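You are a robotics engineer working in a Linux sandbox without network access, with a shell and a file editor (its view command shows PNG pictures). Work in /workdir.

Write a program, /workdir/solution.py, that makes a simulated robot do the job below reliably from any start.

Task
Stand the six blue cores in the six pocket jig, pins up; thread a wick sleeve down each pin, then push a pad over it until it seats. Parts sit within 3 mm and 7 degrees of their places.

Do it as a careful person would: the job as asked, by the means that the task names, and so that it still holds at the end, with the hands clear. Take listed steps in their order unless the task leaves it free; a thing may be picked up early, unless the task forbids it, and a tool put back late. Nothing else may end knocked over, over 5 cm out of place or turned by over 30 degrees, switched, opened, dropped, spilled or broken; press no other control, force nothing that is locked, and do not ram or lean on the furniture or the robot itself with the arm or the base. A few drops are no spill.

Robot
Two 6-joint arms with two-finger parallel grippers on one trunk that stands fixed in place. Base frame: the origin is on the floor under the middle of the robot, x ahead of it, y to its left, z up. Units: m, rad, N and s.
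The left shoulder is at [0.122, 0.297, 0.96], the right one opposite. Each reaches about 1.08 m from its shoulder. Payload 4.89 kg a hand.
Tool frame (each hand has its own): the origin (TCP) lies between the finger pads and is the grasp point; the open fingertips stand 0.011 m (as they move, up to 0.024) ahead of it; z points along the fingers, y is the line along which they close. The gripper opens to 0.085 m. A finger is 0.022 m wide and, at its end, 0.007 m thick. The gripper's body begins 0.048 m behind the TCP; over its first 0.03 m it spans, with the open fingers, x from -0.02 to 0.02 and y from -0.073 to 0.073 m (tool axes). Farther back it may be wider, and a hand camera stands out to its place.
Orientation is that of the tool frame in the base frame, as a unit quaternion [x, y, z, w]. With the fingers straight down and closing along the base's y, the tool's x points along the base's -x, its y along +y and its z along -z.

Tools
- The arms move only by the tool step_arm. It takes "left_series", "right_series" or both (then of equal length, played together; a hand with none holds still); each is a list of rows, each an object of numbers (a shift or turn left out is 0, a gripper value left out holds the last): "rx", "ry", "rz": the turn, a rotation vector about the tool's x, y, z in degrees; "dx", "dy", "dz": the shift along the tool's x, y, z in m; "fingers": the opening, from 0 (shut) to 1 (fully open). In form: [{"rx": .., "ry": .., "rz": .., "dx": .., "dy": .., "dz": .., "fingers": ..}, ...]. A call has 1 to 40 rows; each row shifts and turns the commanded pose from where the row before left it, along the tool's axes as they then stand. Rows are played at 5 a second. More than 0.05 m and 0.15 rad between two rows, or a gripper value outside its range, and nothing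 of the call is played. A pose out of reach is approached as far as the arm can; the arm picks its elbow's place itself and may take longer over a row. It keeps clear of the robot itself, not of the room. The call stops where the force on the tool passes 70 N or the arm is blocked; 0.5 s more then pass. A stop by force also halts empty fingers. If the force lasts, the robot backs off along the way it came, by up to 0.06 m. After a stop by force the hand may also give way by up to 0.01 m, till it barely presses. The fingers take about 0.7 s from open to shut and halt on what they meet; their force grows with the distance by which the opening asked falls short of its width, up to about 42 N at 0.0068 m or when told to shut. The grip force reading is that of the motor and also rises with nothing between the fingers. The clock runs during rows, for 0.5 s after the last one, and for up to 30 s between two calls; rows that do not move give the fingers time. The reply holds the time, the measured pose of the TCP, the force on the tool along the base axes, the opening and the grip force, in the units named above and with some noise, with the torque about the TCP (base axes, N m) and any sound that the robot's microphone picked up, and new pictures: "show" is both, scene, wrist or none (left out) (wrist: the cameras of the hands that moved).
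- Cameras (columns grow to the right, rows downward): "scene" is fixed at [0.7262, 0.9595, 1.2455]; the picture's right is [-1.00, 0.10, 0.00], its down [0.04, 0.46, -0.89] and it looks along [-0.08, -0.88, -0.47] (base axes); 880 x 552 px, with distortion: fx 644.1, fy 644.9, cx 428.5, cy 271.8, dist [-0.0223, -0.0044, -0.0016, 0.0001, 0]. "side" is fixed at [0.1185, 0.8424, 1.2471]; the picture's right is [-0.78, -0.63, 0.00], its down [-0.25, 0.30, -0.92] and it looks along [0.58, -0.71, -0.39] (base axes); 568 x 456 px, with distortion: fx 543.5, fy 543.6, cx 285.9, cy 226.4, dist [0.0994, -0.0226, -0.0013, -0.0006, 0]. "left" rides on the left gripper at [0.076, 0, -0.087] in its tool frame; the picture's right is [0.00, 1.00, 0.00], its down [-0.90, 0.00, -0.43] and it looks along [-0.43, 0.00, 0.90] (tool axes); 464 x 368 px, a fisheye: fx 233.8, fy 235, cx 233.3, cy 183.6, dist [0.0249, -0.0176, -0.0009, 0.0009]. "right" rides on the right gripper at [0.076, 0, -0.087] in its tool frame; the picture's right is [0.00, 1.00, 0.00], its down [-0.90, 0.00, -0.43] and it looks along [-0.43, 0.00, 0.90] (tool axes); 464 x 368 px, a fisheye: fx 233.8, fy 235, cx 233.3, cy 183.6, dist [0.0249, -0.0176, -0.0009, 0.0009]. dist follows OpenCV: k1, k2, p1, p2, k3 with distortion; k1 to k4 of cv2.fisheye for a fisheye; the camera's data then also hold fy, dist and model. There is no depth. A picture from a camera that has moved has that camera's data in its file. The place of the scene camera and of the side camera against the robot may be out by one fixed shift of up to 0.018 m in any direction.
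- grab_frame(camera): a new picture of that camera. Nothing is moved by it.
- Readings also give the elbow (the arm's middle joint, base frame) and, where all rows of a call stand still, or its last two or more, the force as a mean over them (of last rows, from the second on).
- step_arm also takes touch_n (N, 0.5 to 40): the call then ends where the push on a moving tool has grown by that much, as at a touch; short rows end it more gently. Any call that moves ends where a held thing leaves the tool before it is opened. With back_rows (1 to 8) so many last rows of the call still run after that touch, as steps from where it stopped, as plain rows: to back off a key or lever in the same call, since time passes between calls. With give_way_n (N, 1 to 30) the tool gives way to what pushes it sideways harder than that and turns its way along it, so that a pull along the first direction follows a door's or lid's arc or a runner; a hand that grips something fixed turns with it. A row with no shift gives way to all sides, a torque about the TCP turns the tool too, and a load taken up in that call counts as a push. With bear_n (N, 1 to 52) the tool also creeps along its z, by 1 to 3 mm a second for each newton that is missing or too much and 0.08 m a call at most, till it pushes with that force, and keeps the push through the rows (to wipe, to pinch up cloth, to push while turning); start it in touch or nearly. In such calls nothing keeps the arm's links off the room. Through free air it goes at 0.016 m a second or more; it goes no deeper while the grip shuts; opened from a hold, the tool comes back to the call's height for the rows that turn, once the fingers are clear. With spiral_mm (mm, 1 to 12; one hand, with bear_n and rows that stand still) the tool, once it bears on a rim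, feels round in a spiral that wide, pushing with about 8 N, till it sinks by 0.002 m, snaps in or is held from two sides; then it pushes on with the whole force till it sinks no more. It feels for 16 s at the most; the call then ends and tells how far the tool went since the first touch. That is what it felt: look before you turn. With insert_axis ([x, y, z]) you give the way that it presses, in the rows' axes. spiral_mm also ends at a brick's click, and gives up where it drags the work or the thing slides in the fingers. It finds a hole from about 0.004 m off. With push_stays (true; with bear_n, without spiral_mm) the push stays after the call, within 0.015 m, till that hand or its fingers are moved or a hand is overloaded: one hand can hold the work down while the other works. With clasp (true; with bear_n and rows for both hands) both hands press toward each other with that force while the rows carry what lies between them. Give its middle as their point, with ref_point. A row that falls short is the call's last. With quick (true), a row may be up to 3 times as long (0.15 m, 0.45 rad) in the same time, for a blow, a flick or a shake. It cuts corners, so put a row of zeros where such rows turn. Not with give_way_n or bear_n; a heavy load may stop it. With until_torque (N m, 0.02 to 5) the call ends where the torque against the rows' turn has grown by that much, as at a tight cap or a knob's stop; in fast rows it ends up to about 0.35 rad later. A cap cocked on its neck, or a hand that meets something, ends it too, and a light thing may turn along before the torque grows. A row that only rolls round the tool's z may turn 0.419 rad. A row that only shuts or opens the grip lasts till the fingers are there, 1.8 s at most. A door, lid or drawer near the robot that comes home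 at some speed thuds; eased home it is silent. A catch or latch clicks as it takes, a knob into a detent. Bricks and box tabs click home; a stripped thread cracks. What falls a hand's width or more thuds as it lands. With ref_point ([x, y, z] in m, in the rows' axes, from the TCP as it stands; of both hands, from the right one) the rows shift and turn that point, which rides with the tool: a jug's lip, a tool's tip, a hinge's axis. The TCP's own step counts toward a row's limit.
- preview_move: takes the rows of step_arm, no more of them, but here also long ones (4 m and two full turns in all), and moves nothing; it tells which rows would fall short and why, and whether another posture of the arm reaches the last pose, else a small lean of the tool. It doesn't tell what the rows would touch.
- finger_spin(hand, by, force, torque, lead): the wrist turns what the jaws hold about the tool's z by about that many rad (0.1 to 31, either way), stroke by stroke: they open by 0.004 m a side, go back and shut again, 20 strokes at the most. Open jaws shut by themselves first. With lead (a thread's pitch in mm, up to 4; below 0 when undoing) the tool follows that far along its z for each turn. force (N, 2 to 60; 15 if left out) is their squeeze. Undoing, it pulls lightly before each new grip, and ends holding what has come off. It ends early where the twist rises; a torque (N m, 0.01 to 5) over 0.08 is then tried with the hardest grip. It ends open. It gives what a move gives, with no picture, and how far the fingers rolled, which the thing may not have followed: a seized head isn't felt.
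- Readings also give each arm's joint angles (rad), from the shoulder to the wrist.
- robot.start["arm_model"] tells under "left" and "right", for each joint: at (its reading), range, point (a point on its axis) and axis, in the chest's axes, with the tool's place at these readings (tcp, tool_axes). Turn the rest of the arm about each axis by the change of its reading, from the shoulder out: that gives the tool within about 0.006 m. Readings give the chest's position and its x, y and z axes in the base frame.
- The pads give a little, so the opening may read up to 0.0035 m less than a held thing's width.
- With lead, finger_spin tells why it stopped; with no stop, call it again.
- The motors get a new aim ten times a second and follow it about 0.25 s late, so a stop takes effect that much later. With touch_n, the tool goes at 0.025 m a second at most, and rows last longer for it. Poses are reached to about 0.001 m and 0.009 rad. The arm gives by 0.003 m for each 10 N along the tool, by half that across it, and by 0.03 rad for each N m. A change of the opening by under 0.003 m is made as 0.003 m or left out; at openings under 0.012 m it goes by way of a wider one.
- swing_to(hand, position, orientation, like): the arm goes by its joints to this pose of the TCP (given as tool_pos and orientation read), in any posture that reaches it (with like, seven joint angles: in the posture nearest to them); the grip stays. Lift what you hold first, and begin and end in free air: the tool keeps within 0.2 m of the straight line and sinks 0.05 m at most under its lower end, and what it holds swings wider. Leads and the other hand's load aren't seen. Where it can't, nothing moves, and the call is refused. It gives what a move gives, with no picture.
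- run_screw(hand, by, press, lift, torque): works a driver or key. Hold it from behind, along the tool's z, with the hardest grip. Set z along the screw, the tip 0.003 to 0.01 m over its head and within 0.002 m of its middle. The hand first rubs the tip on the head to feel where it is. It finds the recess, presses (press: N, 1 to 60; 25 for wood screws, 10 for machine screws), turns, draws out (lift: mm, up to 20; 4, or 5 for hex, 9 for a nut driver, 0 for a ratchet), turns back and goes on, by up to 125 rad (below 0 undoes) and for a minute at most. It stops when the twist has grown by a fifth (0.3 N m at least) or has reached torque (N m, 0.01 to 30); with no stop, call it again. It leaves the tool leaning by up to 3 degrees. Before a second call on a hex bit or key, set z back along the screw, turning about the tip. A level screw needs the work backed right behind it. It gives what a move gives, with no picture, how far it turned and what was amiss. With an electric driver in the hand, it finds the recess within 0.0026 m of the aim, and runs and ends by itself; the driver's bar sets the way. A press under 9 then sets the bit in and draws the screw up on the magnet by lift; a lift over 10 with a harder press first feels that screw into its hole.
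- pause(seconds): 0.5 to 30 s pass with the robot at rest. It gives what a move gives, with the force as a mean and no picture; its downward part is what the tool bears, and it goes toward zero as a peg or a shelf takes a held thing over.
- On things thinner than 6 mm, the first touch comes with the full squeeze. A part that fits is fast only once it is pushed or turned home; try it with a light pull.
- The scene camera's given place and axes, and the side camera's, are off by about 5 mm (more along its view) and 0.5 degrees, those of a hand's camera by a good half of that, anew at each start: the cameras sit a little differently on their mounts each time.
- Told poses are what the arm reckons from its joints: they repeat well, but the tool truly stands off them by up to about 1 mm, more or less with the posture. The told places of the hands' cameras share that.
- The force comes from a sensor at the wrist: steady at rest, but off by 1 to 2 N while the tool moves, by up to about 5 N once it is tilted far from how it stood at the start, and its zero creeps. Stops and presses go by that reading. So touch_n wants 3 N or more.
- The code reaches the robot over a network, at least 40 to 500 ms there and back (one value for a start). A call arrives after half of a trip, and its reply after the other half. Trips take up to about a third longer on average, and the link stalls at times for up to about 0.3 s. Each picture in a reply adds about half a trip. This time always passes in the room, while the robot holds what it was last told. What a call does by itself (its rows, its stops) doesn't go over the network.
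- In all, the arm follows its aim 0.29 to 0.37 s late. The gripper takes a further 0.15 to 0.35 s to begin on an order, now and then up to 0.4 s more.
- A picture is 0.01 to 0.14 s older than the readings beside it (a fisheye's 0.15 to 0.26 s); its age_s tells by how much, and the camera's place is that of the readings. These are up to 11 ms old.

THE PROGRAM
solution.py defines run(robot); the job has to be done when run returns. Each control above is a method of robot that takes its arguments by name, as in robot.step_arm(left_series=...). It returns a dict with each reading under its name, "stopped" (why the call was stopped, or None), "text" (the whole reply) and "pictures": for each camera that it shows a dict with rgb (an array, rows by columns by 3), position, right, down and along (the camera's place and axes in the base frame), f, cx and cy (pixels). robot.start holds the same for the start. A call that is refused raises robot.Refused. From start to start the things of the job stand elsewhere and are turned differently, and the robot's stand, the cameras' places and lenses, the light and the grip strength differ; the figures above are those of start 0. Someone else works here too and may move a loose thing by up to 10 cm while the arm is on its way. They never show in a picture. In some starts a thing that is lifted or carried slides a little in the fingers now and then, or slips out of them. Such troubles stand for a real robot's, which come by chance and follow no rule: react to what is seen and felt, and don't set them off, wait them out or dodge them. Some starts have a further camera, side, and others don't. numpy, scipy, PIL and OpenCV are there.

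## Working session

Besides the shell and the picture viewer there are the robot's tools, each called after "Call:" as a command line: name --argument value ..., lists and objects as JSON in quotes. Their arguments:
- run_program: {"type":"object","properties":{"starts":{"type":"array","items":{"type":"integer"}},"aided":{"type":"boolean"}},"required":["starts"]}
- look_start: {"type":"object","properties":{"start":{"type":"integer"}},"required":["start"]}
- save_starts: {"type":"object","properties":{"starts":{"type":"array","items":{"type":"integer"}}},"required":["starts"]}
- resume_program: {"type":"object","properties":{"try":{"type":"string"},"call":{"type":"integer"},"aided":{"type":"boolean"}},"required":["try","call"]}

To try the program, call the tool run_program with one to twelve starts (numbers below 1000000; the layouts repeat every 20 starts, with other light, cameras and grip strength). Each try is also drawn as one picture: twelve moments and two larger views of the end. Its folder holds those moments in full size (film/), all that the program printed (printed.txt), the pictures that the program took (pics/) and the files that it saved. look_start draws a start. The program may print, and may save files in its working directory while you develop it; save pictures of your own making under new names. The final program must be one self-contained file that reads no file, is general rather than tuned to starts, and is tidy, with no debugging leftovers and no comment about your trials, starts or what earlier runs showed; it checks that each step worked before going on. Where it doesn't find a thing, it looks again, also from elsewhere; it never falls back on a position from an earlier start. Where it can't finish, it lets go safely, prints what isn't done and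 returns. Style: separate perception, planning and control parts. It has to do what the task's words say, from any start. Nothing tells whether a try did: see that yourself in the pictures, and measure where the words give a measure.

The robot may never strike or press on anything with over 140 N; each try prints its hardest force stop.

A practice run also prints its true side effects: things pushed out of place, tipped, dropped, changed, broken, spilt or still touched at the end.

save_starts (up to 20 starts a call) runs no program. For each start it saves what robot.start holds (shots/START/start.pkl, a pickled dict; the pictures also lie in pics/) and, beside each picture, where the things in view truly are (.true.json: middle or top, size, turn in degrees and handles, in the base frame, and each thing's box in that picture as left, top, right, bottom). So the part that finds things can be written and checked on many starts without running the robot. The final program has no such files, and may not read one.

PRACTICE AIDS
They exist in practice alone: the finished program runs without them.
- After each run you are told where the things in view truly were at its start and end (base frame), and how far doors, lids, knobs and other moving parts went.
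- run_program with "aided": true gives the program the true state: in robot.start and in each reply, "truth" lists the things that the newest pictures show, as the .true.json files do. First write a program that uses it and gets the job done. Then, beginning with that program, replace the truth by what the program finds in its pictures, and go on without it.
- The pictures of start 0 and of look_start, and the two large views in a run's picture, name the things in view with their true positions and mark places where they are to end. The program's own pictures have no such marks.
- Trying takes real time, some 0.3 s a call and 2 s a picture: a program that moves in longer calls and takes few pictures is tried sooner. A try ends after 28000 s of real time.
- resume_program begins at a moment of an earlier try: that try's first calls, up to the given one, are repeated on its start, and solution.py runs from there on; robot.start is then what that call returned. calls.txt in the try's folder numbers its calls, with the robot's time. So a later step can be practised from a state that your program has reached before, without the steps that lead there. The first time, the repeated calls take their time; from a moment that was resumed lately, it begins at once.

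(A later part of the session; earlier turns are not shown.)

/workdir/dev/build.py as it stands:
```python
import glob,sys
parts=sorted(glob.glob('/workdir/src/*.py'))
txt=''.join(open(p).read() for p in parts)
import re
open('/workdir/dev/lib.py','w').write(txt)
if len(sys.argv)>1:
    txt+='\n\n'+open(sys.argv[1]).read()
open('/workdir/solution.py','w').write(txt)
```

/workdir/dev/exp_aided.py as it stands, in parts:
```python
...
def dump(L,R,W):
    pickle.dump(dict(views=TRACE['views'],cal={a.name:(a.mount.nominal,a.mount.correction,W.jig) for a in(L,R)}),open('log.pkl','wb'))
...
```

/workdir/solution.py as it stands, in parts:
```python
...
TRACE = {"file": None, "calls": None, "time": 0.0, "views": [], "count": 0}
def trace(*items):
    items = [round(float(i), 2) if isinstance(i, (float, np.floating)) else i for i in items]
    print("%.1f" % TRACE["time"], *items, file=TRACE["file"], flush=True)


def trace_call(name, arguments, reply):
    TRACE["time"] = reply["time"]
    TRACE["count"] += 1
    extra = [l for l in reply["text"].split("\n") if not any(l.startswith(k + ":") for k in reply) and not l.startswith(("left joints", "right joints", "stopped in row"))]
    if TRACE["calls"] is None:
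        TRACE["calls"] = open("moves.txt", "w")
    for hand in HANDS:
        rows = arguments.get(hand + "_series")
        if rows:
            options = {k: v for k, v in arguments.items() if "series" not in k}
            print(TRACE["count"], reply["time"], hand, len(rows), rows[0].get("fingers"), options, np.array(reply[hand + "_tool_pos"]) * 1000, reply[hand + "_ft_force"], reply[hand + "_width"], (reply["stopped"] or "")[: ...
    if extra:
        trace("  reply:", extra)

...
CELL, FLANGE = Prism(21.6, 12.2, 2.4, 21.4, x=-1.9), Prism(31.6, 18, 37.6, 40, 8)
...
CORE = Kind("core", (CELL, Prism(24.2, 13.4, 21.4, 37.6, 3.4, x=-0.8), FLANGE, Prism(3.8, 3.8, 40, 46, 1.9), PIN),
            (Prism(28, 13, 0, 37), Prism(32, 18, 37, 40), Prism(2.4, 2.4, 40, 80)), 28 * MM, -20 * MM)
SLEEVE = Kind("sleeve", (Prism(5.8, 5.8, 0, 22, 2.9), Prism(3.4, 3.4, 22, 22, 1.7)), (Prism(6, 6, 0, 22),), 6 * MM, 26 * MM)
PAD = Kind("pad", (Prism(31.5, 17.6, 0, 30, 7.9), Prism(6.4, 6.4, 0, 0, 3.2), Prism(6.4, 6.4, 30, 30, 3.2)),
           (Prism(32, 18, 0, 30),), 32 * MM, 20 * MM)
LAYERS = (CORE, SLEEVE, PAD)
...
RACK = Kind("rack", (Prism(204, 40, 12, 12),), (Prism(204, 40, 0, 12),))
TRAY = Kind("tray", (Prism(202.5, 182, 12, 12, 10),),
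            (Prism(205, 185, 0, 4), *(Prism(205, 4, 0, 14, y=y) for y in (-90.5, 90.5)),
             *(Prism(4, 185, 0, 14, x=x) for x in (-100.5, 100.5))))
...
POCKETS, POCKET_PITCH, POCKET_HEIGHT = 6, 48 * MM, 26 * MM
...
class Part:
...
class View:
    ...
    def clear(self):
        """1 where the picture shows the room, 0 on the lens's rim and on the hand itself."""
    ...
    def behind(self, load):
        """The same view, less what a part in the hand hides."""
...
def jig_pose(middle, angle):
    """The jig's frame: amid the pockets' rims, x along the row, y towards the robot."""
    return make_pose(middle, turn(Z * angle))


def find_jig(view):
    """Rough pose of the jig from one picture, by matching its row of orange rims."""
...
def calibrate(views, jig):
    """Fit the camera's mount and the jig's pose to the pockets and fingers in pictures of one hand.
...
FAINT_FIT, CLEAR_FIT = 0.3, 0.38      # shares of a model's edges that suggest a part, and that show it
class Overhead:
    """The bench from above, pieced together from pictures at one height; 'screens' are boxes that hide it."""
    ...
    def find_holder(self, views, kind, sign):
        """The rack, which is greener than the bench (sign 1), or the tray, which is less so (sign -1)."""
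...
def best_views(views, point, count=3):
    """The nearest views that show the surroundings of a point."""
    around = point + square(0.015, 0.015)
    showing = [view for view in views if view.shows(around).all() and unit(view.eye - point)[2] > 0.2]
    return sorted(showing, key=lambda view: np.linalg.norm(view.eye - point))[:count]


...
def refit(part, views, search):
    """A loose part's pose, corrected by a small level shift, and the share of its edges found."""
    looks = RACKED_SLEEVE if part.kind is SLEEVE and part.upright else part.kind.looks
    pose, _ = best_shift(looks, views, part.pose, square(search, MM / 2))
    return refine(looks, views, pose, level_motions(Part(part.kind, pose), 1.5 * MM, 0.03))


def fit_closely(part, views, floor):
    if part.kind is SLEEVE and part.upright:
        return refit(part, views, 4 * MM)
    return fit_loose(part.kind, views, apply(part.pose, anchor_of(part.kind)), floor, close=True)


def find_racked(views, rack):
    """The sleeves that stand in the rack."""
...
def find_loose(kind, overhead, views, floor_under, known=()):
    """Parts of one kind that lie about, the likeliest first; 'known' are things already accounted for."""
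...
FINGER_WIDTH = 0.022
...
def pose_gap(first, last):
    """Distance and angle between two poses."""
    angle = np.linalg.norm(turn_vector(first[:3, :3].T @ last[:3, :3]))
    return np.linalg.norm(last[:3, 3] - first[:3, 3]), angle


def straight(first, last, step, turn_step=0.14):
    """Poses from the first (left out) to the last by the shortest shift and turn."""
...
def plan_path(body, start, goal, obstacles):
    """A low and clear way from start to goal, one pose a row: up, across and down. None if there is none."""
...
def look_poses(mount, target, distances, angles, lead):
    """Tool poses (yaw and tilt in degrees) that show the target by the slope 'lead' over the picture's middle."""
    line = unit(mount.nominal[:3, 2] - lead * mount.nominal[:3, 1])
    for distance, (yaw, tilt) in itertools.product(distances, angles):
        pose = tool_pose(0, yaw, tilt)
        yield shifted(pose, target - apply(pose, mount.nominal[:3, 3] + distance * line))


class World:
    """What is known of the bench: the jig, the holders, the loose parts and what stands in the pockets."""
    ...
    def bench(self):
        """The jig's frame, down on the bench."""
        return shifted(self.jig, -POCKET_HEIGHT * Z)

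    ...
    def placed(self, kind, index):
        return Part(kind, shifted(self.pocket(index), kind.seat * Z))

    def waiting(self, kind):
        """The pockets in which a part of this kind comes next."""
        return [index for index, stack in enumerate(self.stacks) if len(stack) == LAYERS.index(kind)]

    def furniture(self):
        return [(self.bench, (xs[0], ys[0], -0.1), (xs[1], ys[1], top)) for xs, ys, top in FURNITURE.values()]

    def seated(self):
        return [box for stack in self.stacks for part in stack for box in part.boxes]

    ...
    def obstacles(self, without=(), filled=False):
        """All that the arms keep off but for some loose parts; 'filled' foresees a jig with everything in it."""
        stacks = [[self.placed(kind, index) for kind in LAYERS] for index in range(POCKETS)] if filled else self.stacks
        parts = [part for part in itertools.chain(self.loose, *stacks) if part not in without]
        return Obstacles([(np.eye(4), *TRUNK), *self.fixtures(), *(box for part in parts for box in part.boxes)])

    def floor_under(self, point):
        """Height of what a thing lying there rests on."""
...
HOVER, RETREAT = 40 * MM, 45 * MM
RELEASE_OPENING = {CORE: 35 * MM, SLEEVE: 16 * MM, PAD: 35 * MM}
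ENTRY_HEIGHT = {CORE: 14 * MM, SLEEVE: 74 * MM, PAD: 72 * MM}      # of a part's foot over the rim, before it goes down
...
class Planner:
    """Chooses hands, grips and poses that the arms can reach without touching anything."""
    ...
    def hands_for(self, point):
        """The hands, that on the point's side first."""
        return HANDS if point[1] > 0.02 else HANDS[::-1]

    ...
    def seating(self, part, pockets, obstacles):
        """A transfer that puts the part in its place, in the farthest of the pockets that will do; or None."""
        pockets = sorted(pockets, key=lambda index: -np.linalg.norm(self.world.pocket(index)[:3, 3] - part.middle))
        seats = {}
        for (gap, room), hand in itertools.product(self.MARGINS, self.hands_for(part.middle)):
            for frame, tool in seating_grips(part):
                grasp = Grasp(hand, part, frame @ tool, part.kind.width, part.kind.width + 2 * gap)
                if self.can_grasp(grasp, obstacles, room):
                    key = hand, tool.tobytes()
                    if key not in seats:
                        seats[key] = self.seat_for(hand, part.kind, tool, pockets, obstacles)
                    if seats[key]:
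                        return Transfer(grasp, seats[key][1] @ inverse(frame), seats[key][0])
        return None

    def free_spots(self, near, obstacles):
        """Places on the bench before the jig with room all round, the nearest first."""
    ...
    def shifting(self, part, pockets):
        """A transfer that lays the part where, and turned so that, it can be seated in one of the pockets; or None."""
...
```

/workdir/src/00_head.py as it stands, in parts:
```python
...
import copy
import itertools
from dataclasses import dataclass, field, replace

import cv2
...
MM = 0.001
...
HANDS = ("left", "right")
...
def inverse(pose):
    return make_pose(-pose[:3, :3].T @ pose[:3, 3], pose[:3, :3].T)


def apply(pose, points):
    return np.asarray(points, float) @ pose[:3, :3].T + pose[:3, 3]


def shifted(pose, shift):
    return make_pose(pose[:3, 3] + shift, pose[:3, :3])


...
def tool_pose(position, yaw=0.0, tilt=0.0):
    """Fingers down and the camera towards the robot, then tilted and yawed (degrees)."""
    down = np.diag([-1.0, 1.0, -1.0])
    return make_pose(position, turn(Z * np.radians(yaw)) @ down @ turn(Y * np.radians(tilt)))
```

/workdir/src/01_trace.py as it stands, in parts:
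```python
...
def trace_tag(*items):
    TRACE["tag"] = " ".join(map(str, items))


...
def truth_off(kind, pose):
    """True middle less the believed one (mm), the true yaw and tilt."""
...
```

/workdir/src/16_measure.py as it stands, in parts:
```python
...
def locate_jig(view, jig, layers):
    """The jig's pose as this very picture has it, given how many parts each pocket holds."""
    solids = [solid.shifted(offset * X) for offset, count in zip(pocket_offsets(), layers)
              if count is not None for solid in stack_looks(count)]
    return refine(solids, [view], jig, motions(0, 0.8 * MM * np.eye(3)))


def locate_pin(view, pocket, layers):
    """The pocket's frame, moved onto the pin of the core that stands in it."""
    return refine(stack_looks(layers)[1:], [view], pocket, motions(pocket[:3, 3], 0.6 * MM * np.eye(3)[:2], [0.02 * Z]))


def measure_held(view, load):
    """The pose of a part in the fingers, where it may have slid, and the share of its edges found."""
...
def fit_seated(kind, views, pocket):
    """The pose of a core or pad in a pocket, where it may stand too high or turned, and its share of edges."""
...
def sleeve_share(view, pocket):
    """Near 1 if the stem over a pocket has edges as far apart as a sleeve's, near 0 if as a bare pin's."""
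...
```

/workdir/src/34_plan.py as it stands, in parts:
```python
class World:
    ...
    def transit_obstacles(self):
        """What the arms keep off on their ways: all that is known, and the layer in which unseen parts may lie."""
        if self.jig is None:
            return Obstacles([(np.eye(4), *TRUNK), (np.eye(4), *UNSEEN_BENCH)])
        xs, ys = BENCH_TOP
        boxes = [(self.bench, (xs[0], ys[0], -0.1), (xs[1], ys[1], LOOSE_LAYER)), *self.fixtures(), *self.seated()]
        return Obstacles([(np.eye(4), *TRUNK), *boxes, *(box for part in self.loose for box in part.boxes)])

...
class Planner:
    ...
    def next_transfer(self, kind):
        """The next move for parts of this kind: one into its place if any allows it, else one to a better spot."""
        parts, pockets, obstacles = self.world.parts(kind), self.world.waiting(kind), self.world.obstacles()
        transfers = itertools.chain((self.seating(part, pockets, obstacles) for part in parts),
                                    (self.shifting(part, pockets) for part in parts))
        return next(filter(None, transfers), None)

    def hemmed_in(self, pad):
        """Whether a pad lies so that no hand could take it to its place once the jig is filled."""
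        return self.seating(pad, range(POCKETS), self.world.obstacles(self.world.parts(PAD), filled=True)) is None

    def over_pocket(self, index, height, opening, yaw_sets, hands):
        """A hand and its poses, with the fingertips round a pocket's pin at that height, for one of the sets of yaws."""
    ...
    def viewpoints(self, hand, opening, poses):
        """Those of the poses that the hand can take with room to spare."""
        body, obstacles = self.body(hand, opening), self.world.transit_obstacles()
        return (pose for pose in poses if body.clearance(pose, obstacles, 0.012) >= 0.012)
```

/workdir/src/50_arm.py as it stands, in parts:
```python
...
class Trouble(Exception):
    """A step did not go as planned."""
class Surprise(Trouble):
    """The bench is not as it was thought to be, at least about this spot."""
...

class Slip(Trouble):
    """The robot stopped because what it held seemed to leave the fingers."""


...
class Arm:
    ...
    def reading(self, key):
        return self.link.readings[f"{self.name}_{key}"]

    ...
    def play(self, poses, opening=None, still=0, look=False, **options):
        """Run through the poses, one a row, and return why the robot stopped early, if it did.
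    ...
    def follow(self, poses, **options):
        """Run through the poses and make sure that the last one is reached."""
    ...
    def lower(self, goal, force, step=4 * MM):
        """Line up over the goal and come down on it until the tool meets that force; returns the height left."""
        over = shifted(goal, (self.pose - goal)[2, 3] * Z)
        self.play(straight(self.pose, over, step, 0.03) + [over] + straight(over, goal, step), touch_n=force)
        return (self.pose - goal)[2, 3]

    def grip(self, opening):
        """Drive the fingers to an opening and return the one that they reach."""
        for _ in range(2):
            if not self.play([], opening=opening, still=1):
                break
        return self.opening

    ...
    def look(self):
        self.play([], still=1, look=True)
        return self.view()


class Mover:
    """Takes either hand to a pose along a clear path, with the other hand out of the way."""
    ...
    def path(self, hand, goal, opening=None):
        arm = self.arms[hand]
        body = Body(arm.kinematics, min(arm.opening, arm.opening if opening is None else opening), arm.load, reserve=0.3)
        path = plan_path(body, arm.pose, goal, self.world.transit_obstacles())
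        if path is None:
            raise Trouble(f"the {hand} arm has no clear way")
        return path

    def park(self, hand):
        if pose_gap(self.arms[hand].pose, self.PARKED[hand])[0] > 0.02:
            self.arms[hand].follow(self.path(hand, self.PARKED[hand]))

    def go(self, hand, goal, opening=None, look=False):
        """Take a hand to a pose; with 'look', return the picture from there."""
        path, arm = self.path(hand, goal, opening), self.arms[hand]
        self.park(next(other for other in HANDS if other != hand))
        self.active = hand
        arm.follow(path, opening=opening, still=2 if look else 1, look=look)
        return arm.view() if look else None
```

```bash
cd /workdir && sed -i 's/return refine(stack_looks(layers)\[1:\], \[view\], pocket, motions(pocket\[:3, 3\], 0.6 \* MM \* np.eye(3)\[:2\], \[0.02 \* Z\]))/return refine(stack_looks(layers)[2:], [view], pocket, motions(pocket[:3, 3], 0.6 * MM * np.eye(3)[:2], [0.02 * Z]))/' src/16_measure.py && grep -n "stack_looks(layers)" src/16_measure.py
cat > src/60_scout.py <<'EOF'


class Scout:
    """Takes the hand cameras to where they see well, and keeps the world up to date from their pictures."""

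    # Ways to look, each a list of alternatives: the tool's yaw and tilt in degrees.
    ABOVE, SLANTED = [(0, 10), (0, 0), (0, -10), (0, -20)], [(0, -32)]
    FROM_RIGHT, FROM_LEFT = ([(70 * side, 0), (70 * side, -10), (55 * side, -10), (40 * side, -15)] for side in (1, -1))
    ROUND = [[(yaw, -15), (yaw, 0), (0.7 * yaw, -15), (0.7 * yaw, -30), (0.4 * yaw, -30)] for yaw in (70, 0, -70)]
    STATIONS = {"left": (-0.03, 0.15, 0.33), "right": (-0.2, -0.38, -0.54)}      # along the jig's row

    def __init__(self, world, planner, mover):
        self.world, self.planner, self.mover = world, planner, mover
        self.surveys = 0

    def look_at(self, point, distances, angles, lead, hands=None):
        """A picture of the point from the first of these viewpoints that a hand can get to, or None."""
        for hand in hands or self.mover.hands:
            arm = self.mover.arms[hand]
            poses = look_poses(arm.mount, point, distances, angles, lead)
            for pose in itertools.islice(self.planner.viewpoints(hand, arm.opening, poses), 3):
                if self.mover.can_go(hand, pose):
                    return self.mover.go(hand, pose, look=True)
        return None

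    def look_round(self, point, distances, hands=None):
        views = (self.look_at(point, distances, angles, 0.2, hands) for angles in self.ROUND)
        return [view for view in views if view]

    def scan(self, hand, angles):
        """Pictures of one hand's side of the bench."""
        spots = (apply(self.world.bench, [along, 0.04, 0]) for along in self.STATIONS[hand])
        views = (self.look_at(spot, (0.27, 0.3, 0.33, 0.36), angles, 0.08, [hand]) for spot in spots)
        return [view for view in views if view]

    def orient(self):
        """Find the jig, calibrate both cameras on it and take stock of the bench."""
        trace_tag("first")
        self.world.jig = None
        places = ((0.66, 0.22), (0.66, 0.0), (0.66, 0.4), (0.54, 0.1), (0.78, 0.1))
        sightings = (find_jig(self.mover.go("left", tool_pose([x, y, 1.02], 0, -20), look=True)) for x, y in places)
        self.world.jig = next((jig for jig in sightings if jig is not None), None)
        if self.world.jig is None:
            raise Trouble("the jig is nowhere to be seen")
        views, jigs = [], []
        for hand, along in (("left", 0.0), ("right", -0.06)):
            trace_tag("cal")
            middle = apply(self.world.jig, along * X)
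            seen = [self.look_at(middle, (0.18, 0.2, 0.23, 0.26, 0.3), angles, 0.08, [hand])
                    for angles in (self.FROM_RIGHT, self.ABOVE, self.SLANTED, self.FROM_LEFT)]
            seen = [view for view in seen if view]
            jigs.append(calibrate(seen, self.world.jig) if len(seen) > 1 else None)
            if jigs[-1] is None:
                raise Trouble(f"the {hand} camera could not make out the jig")
            self.world.jig = jigs[-1]
            trace_tag("scan")
            views += seen + self.scan(hand, self.ABOVE)
        mean = np.mean(jigs, axis=0)
        self.world.jig = jig_pose(mean[:3, 3], np.arctan2(mean[1, 0], mean[0, 0]))
        self.take_stock(views)

    def survey(self, spot=None):
        """Look over the whole bench again, each time from elsewhere, and closely about a spot."""
        views, angles = [], (self.ABOVE, self.FROM_RIGHT, self.FROM_LEFT)[self.surveys % 3]
        self.surveys += 1
        trace_tag("search")
        if spot is not None:
            views += self.look_round(np.array([*spot[:2], self.world.bench[2, 3]]), (0.2, 0.23, 0.27))
        for hand in self.mover.hands:
            views += self.scan(hand, angles + self.ABOVE)
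        self.take_stock(views)

    def take_stock(self, views):
        world = self.world
        overhead = Overhead(views, world.jig, world.furniture() + world.seated(), 14 * MM)
        for kind, sign in ((RACK, 1), (TRAY, -1)):
            holder = overhead.find_holder(views, kind, sign)
            if holder:
                world.holders[kind] = holder
        found = find_racked(views, world.holders[RACK]) if RACK in world.holders else []
        for kind in (CORE, PAD, SLEEVE):
            lacking = world.wanted(kind) - sum(part.kind is kind for part in found)
            if lacking > 0:
                found += find_loose(kind, overhead, views, world.floor_under, found)[:lacking + 2]
        world.loose = found
        for part in found:
            trace("stock", part.kind.name, apply(inverse(world.bench), part.middle) * 1000)

    def inspect(self, part, hands=None):
        """Measure a loose part and its neighbours from close by; the part is struck off if it is not there."""
        trace_tag("inspect", part.kind.name)
        views = self.look_round(part.middle, (0.15, 0.17, 0.2, 0.24), hands)
        for other in [other for other in self.world.loose if np.linalg.norm(other.middle - part.middle) < 0.065]:
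            near = best_views(views, other.middle)
            if other is part or (len(near) == len(self.ROUND) and not other.inspected):
                pose, support = fit_closely(other, near, self.world.floor_under(other.middle)) if near else (None, 0)
                trace("  inspect", other.kind.name, other is part, len(near), support, pose is not None and truth_off(other.kind, pose), TRACE.get("fit"))
                if support > CLEAR_FIT:
                    other.pose, other.inspected = pose, True
        if not part.inspected:
            self.world.loose.remove(part)
            raise Surprise(f"a {part.kind.name} is not where it was seen", part.middle)

    def confirm(self, part, view):
        """Check from over a part that it still lies there, and refine its place."""
        pose, support = refit(part, [view], 2.5 * MM)
        trace("  confirm", support, (pose - part.pose)[:3, 3] * 1000, truth_off(part.kind, pose))
        if support < FAINT_FIT or pose_gap(pose, part.pose)[0] > 2.2 * MM:
            part.inspected = False
            raise Trouble(f"a {part.kind.name} seems to have moved")
        part.pose = pose

    def pocket_shift(self, view, index):
        """By how much a pocket, or the pin in it, is off its believed place in this very picture."""
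        layers, believed = [len(stack) for stack in self.world.stacks], self.world.pocket(index)
        jig, support = locate_jig(view, self.world.jig, layers)
        pocket = jig @ inverse(self.world.jig) @ believed
        trace("  jig", support, (pocket - believed)[:3, 3] * 1000)
        if layers[index]:
            pocket, support = locate_pin(view, pocket, layers[index])
            trace("  pin", support, (pocket - believed)[:3, 3] * 1000)
        return (pocket - believed)[:3, 3]

    def find_seated(self, kind, index):
        """The part of this kind that stands in a pocket, as seen from the front; None if there is none."""
        trace_tag("seated", kind.name, index)
        pocket, views, part = self.world.pocket(index), [], None
        for yaw in (0, 35, -35):
            view = self.look_at(apply(pocket, 30 * MM * Z), (0.12, 0.15, 0.18), [(yaw, -48), (yaw, -40), (yaw, -30)], 0.3)
            if view is None:
                continue
            views.append(view)
            if kind is SLEEVE:
                evidence, even, sure = np.mean([sleeve_share(view, pocket) for view in views]), 0.5, 0.65
                pose = self.world.placed(kind, index).pose
            else:
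                (pose, evidence), even, sure = fit_seated(kind, views, pocket), 0.36, 0.4
            trace("  seated", kind.name, index, evidence, (pose - self.world.placed(kind, index).pose)[:3, 3] * 1000, truth_off(kind, pose))
            part = Part(kind, pose) if evidence > even else None
            if evidence > sure:
                break
        if not views:
            raise Trouble(f"pocket {index + 1} cannot be seen")
        return part

    def pad_yaw(self, index, pad):
        """By how much the pad on a pin is turned against its pocket; None if that cannot be made out."""
        trace_tag("yaw", index)
        pocket = self.world.pocket(index)
        for yaw in (0, 40):
            view = self.look_at(apply(pad.pose, PAD.length * Z), (0.14, 0.16, 0.19), [(yaw, -20), (yaw, -10), (yaw, -30)], 0.25)
            angle = pad_yaw(view, pocket, (pad.pose - pocket)[2, 3]) if view else None
            trace("  yaw", angle and np.degrees(angle), truth_off(PAD, pad.pose))
            if angle is not None:
                return angle
        return None
EOF
cat > src/62_handler.py <<'EOF'


class Handler:
    """Takes parts, carries them and puts them down or in place, and checks each of these steps."""

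    NUDGES = np.array([(0, 0, 0), (0, 0, 0), (0, 1.5, 0), (0, -1.5, 0), (1.5, 0, 0), (-1.5, 0, 0)]) * MM
    ENTERED = {CORE: -2 * MM, SLEEVE: 52 * MM, PAD: 56.5 * MM}      # a foot below this height has found its way in
    THREADED = 54 * MM

    def __init__(self, world, planner, mover, scout):
        self.world, self.planner, self.mover, self.scout = world, planner, mover, scout

    def transfer(self, transfer):
        """Carry out a transfer. If that fails with the part in the hand, the part is laid down again."""
        grasp, arm = transfer.grasp, self.mover.arms[transfer.grasp.hand]
        kind = grasp.part.kind
        trace("transfer", kind.name, grasp.hand, transfer.pocket, apply(inverse(self.world.bench), grasp.part.middle) * 1000, "tool z", grasp.pose[:3, 2], "x", grasp.pose[:3, 0], grasp.width * 1000, grasp.opening * 1000, np.degrees(grasp.skew))
        try:
            self.take(arm, transfer)
            if transfer.pocket is None:
                self.lay(arm, transfer.goal, grasp.opening)
            else:
                self.seat(arm, transfer)
        except Trouble:
            if arm.load:
                self.planner.failed.append(grasp.pose)
                self.put_back(arm, transfer)
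            raise
        if transfer.pocket is not None:
            self.settle(kind, transfer.pocket)

    def take(self, arm, transfer):
        grasp, part = transfer.grasp, transfer.grasp.part
        trace_tag("hover", part.kind.name)
        self.scout.confirm(part, self.mover.go(arm.name, shifted(grasp.pose, HOVER * Z), grasp.opening, look=True))
        left = arm.lower(grasp.pose, 6, 3 * MM)
        trace("  down", (arm.pose - grasp.pose)[:3, 3] * 1000)
        if left > 3 * MM or not self.close_on(arm, grasp, lightly=transfer.pocket is not None):
            self.planner.failed.append(grasp.pose)
            part.inspected = False
            arm.grip(grasp.opening)
            arm.shift((HOVER - left) * Z)
            raise Trouble(f"the fingers did not get a good hold of a {part.kind.name}")
        self.world.loose.remove(part)
        arm.load = Part(part.kind, shifted(transfer.held, (grasp.pose - arm.pose)[:3, 3] @ arm.pose[:3, :3] * [1, 0, 1]))
        trace_tag("lifted", part.kind.name)
        over = shifted(arm.pose, HOVER * Z)
        if arm.play(straight(arm.pose, over, 0.012)):
            self.check_hold(arm)
            arm.follow(straight(arm.pose, over, 0.012))
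        if part.kind is PAD:
            self.check_hold(arm)

    def close_on(self, arm, grasp, lightly):
        """Shut the fingers on a part. A pad that is to go over a sleeve is held so lightly that its bore stays round."""
        if grasp.part.kind is not PAD:
            trace("  width", arm.grip(0.0) * 1000) if False else None
            return abs(arm.grip(0.0) - grasp.width + 0.4 * MM) < 1.4 * MM
        if not lightly:
            return arm.grip(grasp.width - 6 * MM) < grasp.width
        asked = aim = grasp.width - 2 * MM
        for _ in range(3):
            miss = arm.grip(asked) - aim
            trace("  pad width", asked * 1000, arm.opening * 1000)
            if -1.7 * MM < miss < 1.2 * MM:
                return True
            asked -= 0.7 * miss
            arm.grip(grasp.opening)
        return False

    def check_hold(self, arm, view=None):
        """Measure how the part sits in the fingers and return whether it showed well; raises if it is gone."""
        load = arm.load
        if arm.opening > load.kind.width / 3:
            pose, support = measure_held(view or arm.look(), load)
            trace("  held", TRACE["held"], (pose - load.pose)[:3, 3] * 1000, arm.opening * 1000, truth_off(load.kind, arm.pose @ pose))
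            if support > FAINT_FIT:
                load.pose = pose
            if support > CLEAR_FIT or load.kind is not PAD or self.feels_pad(arm):
                return support > FAINT_FIT
        arm.load = None
        raise Surprise(f"a {load.kind.name} has slipped out of the {arm.name} hand", arm.pose[:3, 3])

    def feels_pad(self, arm):
        """Whether a pad resists a squeeze; the fingers then go back to their light hold."""
        opening = arm.opening
        resists = arm.grip(15 * MM) > 17 * MM
        trace("  squeeze", arm.opening * 1000)
        if resists:
            arm.grip(min(opening, PAD.width - 3 * MM))
        return resists

    def carry(self, arm, pose):
        """Bring the held part to a pose and return a picture from there, in which its hold has been checked."""
        for _ in range(4):
            try:
                view = self.mover.go(arm.name, pose @ inverse(arm.load.pose), look=True)
            except Slip:
                self.check_hold(arm)
            else:
                self.check_hold(arm, view)
                return view
        raise Trouble(f"the {arm.load.kind.name} does not stay still in the fingers")

    def lay(self, arm, goal, opening):
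        trace_tag("lay", arm.load.kind.name)
        self.carry(arm, shifted(goal, HOVER * Z))
        left = arm.lower(goal @ inverse(arm.load.pose), 4, 3 * MM)
        trace("  laid", left * 1000)
        if left > 8 * MM:
            raise Trouble(f"the {arm.load.kind.name} met something on its way down")
        self.let_go(arm, opening)

    def let_go(self, arm, opening):
        self.world.loose.append(Part(arm.load.kind, arm.pose @ arm.load.pose))
        arm.grip(opening)
        arm.load = None
        arm.shift(HOVER * Z)

    def put_back(self, arm, transfer):
        """Lay the held part where it came from, or else on a free spot, or else on what is under it."""
        grasp = transfer.grasp
        origin = grasp.part.pose @ grasp.tool @ transfer.held
        spots = self.planner.free_spots(grasp.part.middle, self.world.obstacles())[:2]
        floor = np.array([*grasp.part.middle[:2], self.world.floor_under(grasp.part.middle)])
        for goal in [origin] + [shifted(origin, spot - floor) for spot in spots]:
            try:
                return self.lay(arm, goal, grasp.opening)
            except Trouble:
                if not arm.load:
                    raise
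        arm.lower(shifted(arm.pose, (self.world.bench - arm.pose)[2, 3] * Z), 4)
        self.let_go(arm, grasp.opening)

    def seat(self, arm, transfer):
        """Put the held part in its pocket or over its pin, and draw the hand back."""
        kind, index = arm.load.kind, transfer.pocket
        pocket = self.world.pocket(index)
        entry = shifted(transfer.goal, (ENTRY_HEIGHT[kind] - (transfer.goal - pocket)[2, 3]) * Z)
        for nudge in self.NUDGES:
            trace_tag("entry", kind.name, index)
            view = self.carry(arm, entry)
            shift = self.scout.pocket_shift(view.behind(arm.load), index) + pocket[:3, :3] @ nudge
            if self.insert(arm, shifted(transfer.goal, shift), pocket[2, 3] + shift[2]):
                break
        else:
            raise Trouble(f"a {kind.name} did not go into pocket {index + 1}")
        arm.grip(RELEASE_OPENING[kind])
        arm.load = None
        self.world.stacks[index].append(self.world.placed(kind, index))
        arm.shift(-RETREAT * arm.pose[:3, 2])

    def insert(self, arm, goal, rim):
        """Lower the held part towards its goal; returns whether it has found its way in."""
        load = arm.load
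        if load.kind is PAD:
            trace_tag("threaded")
            arm.lower(shifted(goal, (rim + self.THREADED - goal[2, 3]) * Z) @ inverse(load.pose), 3, 3 * MM)
            if not self.check_hold(arm) or (arm.pose @ load.pose)[2, 3] - rim > self.ENTERED[PAD]:
                return False
        arm.lower(goal @ inverse(load.pose), 3, 3 * MM)
        trace("  insert", (arm.pose @ load.pose - goal)[:3, 3] * 1000, arm.reading("ft_force"), arm.opening * 1000)
        return (arm.pose @ load.pose)[2, 3] - rim < self.ENTERED[load.kind]

    def settle(self, kind, index, pressed=False):
        """Make sure that the top part of a pocket sits in its place; square it and push it home as needed."""
        stack, seat = self.world.stacks[index], self.world.placed(kind, index)
        for _ in range(5):
            if kind is PAD:
                stack[-1] = Part(kind, shifted(seat.pose, PAD.length * Z))
            part = self.scout.find_seated(kind, index)
            if part is None:
                stack.pop()
                raise Surprise(f"the {kind.name} is missing from pocket {index + 1}", seat.middle)
            stack[-1], height = part, (part.pose - seat.pose)[2, 3]
            yaw = self.scout.pad_yaw(index, part) if kind is PAD else 0.0
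            if yaw is None or abs(yaw) > np.radians(3) or (kind is PAD and height > 6 * MM):
                self.square(index, height, yaw)
                pressed = False
            elif (height < 1.8 * MM and (pressed or kind is not PAD)) or self.press(kind, index):
                stack[-1] = replace(seat, inspected=True)
                return
        raise Trouble(f"the {kind.name} in pocket {index + 1} does not sit right")

    def square(self, index, height, yaw):
        """Take a pad on its pin lightly by its flats, turn it square and bring it down to its seat."""
        opening = 36 * MM if yaw is None or height > 6 * MM else 26 * MM
        yaw_sets = [(side + np.degrees(yaw or 0.0), side) for side in (90, -90)]
        tips = PAD.seat + height + PAD.length - 12 * MM
        way = self.planner.over_pocket(index, tips, opening, yaw_sets, self.mover.hands)
        if way is None:
            raise Trouble(f"no hand reaches the pad in pocket {index + 1}")
        hand, (turned, square) = way
        arm, lean = self.mover.arms[hand], np.arccos(-square[2, 2])
        self.mover.go(hand, shifted(turned, HOVER * Z), opening)
        left = arm.lower(turned, 4)
        if left < 6 * MM:
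            arm.grip(16.5 * MM * np.cos(lean) + 12 * MM * np.sin(lean))
            trace("  square", left * 1000, np.degrees(lean), arm.opening * 1000)
            arm.play(straight(arm.pose, square, 0.01, 0.08))
            if height > 6 * MM:
                arm.lower(shifted(square, (3 * MM - height) * Z), 4, 2 * MM)
            arm.grip(26 * MM)
        arm.follow(straight(arm.pose, shifted(arm.pose, ((turned - arm.pose)[2, 3] + HOVER) * Z), 0.015))

    def press(self, kind, index):
        """Push a core or pad home with the fingertips on either side of the pin; returns whether it stopped at its seat."""
        opening, top = 8 * MM, kind.seat + (PAD.length if kind is PAD else FLANGE.high[2])
        way = self.planner.over_pocket(index, top, opening, [(0,), (180,)], self.mover.hands)
        if way is None:
            raise Trouble(f"no hand reaches pocket {index + 1}")
        hand, (home,) = way
        arm, pin_top = self.mover.arms[hand], CORE.seat + CORE.length
        home = shifted(home, FINGER_WIDTH / 2.6 * abs(home[2, 0]) * Z)
        over = shifted(home, (pin_top - top + 15 * MM) * Z)
        self.mover.go(hand, over, opening)
        arm.lower(shifted(home, 5 * MM * Z), 5)
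        arm.lower(shifted(home, -10 * MM * Z), 22 if kind is PAD else 8, MM)
        left = (arm.pose - home)[2, 3]
        trace("  press", left * 1000, arm.reading("ft_force"), arm.opening * 1000)
        arm.follow(straight(arm.pose, over, 0.012))
        return abs(left) < 2.5 * MM
EOF
sed -i '/if False else None/d' src/62_handler.py
cat > src/70_job.py <<'EOF'


# ======================================================================================
# The job
# ======================================================================================

class Job:
    """Cores, then sleeves, then pads; a step that fails is followed by a fresh look and another try."""

    PATIENCE = 14      # steps in a row that may pass without another part in place

    def __init__(self, robot):
        self.world = World()
        self.mover = Mover(robot, self.world)
        self.planner = Planner(self.world, {hand: arm.kinematics for hand, arm in self.mover.arms.items()})
        self.scout = Scout(self.world, self.planner, self.mover)
        self.handler = Handler(self.world, self.planner, self.mover, self.scout)
        self.surprise = None

    def attempt(self, step, *arguments):
        """Run a step, after a new survey if the last one met with a surprise; returns whether it worked."""
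        try:
            surprise, self.surprise = self.surprise, None
            if surprise and self.world.holders:
                self.scout.survey(surprise.spot)
            step(*arguments)
        except Trouble as trouble:
            print(f"Setback: {trouble}.")
            trace("SETBACK", trouble)
            if isinstance(trouble, Surprise):
                self.surprise = trouble
            return False
        return True

    def free_pads(self):
        """Lay pads that the filled jig would hem in on open bench, while it is still empty."""
        for pad in filter(self.planner.hemmed_in, self.world.parts(PAD)):
            if not pad.inspected:
                self.scout.inspect(pad, self.planner.hands_for(pad.middle))
            transfer = self.planner.hemmed_in(pad) and self.planner.shifting(pad, range(POCKETS))
            if transfer:
                self.handler.transfer(transfer)

    def advance(self, kind):
        """Take the next step towards another part of this kind in its place."""
        transfer = self.planner.next_transfer(kind)
        if transfer and transfer.grasp.part.inspected:
            return self.handler.transfer(transfer)
        part = transfer.grasp.part if transfer else next((part for part in self.world.parts(kind) if not part.inspected), None)
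        if part is None:
            self.planner.failed.clear()
            raise Surprise(f"no {kind.name} is within reach")
        hands = self.planner.hands_for(part.middle)
        self.scout.inspect(part, sorted(hands, key=lambda hand: not transfer or hand != transfer.grasp.hand))

    def fill(self, kind):
        idle = 0
        while self.world.waiting(kind) and idle < self.PATIENCE:
            wanted = self.world.wanted(kind)
            self.attempt(self.advance, kind)
            idle = 0 if self.world.wanted(kind) < wanted else idle + 1

    def review(self):
        """Look at every finished pocket once more, and put right what is not."""
        for index, stack in enumerate(self.world.stacks):
            if len(stack) == len(LAYERS):
                self.attempt(self.handler.settle, PAD, index, stack[-1].inspected)

    def undone(self):
        """What is not done, in words."""
        for number, stack in enumerate(self.world.stacks, 1):
            lacking = [kind.name for kind in LAYERS[len(stack):]]
            if lacking:
                yield f"pocket {number} has no {', no '.join(lacking)}"
            elif not stack[-1].inspected:
                yield f"the pad in pocket {number} is not seated"

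    def run(self):
        if any(self.attempt(self.scout.orient) for _ in range(3)):
            any(self.attempt(self.free_pads) for _ in range(4))
            for _ in range(2):
                for kind in LAYERS:
                    self.fill(kind)
                self.review()
                if not any(self.undone()):
                    break
        self.surprise = None
        for hand in self.mover.hands:
            self.attempt(self.mover.park, hand)
        undone = "; ".join(self.undone())
        print(f"Not done: {undone}." if undone else "All six cores stand in the jig, each with its sleeve and pad.")


def run(robot):
    Job(robot).run()
EOF
python3 - <<'EOF'
s=open('/workdir/src/50_arm.py').read()
s=s.replace('''        path = plan_path(body, arm.pose, goal, self.world.transit_obstacles())
        if path is None:
            raise Trouble(f"the {hand} arm has no clear way")
        return path

    def park(self, hand):
        if pose_gap(self.arms[hand].pose, self.PARKED[hand])[0] > 0.02:
            self.arms[hand].follow(self.path(hand, self.PARKED[hand]))

    def go(self, hand, goal, opening=None, look=False):
        """Take a hand to a pose; with 'look', return the picture from there."""
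        path, arm = self.path(hand, goal, opening), self.arms[hand]
        self.park(next(other for other in HANDS if other != hand))
        self.active = hand
        arm.follow(path, opening=opening, still=2 if look else 1, look=look)
        return arm.view() if look else None
''','''        path = plan_path(body, arm.pose, goal, self.world.transit_obstacles())
        if path is None:
            raise NoWay(f"the {hand} arm has no clear way")
        return path

    def park(self, hand):
        if pose_gap(self.arms[hand].pose, self.PARKED[hand])[0] > 0.02:
            self.arms[hand].follow(self.path(hand, self.PARKED[hand]))

    def go(self, hand, goal, opening=None, look=False):
        """Take a hand to a pose; with 'look', return the picture from there."""
        path, arm = self.path(hand, goal, opening), self.arms[hand]
        self.park(next(other for other in HANDS if other != hand))
        self.active = hand
        arm.follow(path, opening=opening, still=2 if look else 1, look=look)
        return arm.view() if look else None
''')
s=s.replace('''class Slip(Trouble):''','''class NoWay(Trouble):
    """No clear path leads to a pose."""


class Slip(Trouble):''')
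open('/workdir/src/50_arm.py','w').write(s)
s=open('/workdir/src/60_scout.py').read()
s=s.replace('''                if self.mover.can_go(hand, pose):
                    return self.mover.go(hand, pose, look=True)
''','''                with suppress(NoWay):
                    return self.mover.go(hand, pose, look=True)
''')
open('/workdir/src/60_scout.py','w').write(s)
s=open('/workdir/src/00_head.py').read()
s=s.replace('import itertools\n','import itertools\nfrom contextlib import suppress\n')
open('/workdir/src/00_head.py','w').write(s)
EOF
cat > dev/exp_job.py <<'EOF'
def run(robot):
    import pickle, traceback, time
    TRACE['file'] = open('trace.txt', 'w')
    job = Job(robot)
    step = job.mover.arms['left'].link.step
    def snap():
        W = job.world
        return dict(jig=W.jig, loose=[(p.kind.name, p.pose, p.inspected) for p in W.loose], holders=[(p.kind.name, p.pose) for p in W.holders.values()],
                    stacks=[[(p.kind.name, p.pose, p.inspected) for p in s] for s in W.stacks], load={h: a.load and (a.load.kind.name, a.load.pose.copy()) for h, a in job.mover.arms.items()}, active=job.mover.active)
    states = {}
    def logged(**k):
        states[TRACE['count']] = snap()
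        return step(**k)
    job.mover.arms['left'].link.step = logged
    try:
        job.run()
    except Exception:
        trace('CRASH', traceback.format_exc())
        print(traceback.format_exc()[-600:])
    finally:
        trace('END cpu', time.process_time(), 'pictures', len(TRACE['views']))
        pickle.dump(dict(views=TRACE['views'], states=states, start={k: v for k, v in robot.start.items() if k != 'truth'},
                         cal={h: (a.mount.nominal, a.mount.correction, job.world.jig) for h, a in job.mover.arms.items()}), open('log.pkl', 'wb'))
EOF
python3 dev/build.py dev/exp_job.py && python3 -m pyflakes solution.py 2>&1 | head; df -h /workdir | tail -1; du -sh runs
```

```text
3:def stack_looks(layers):
20:    return refine(stack_looks(layers)[2:], [view], pocket, motions(pocket[:3, 3], 0.6 * MM * np.eye(3)[:2], [0.02 * Z]))
python3.13: No module named pyflakes
/dev/vda        252G  2.7G   79G   4% /
1.2G	runs
```

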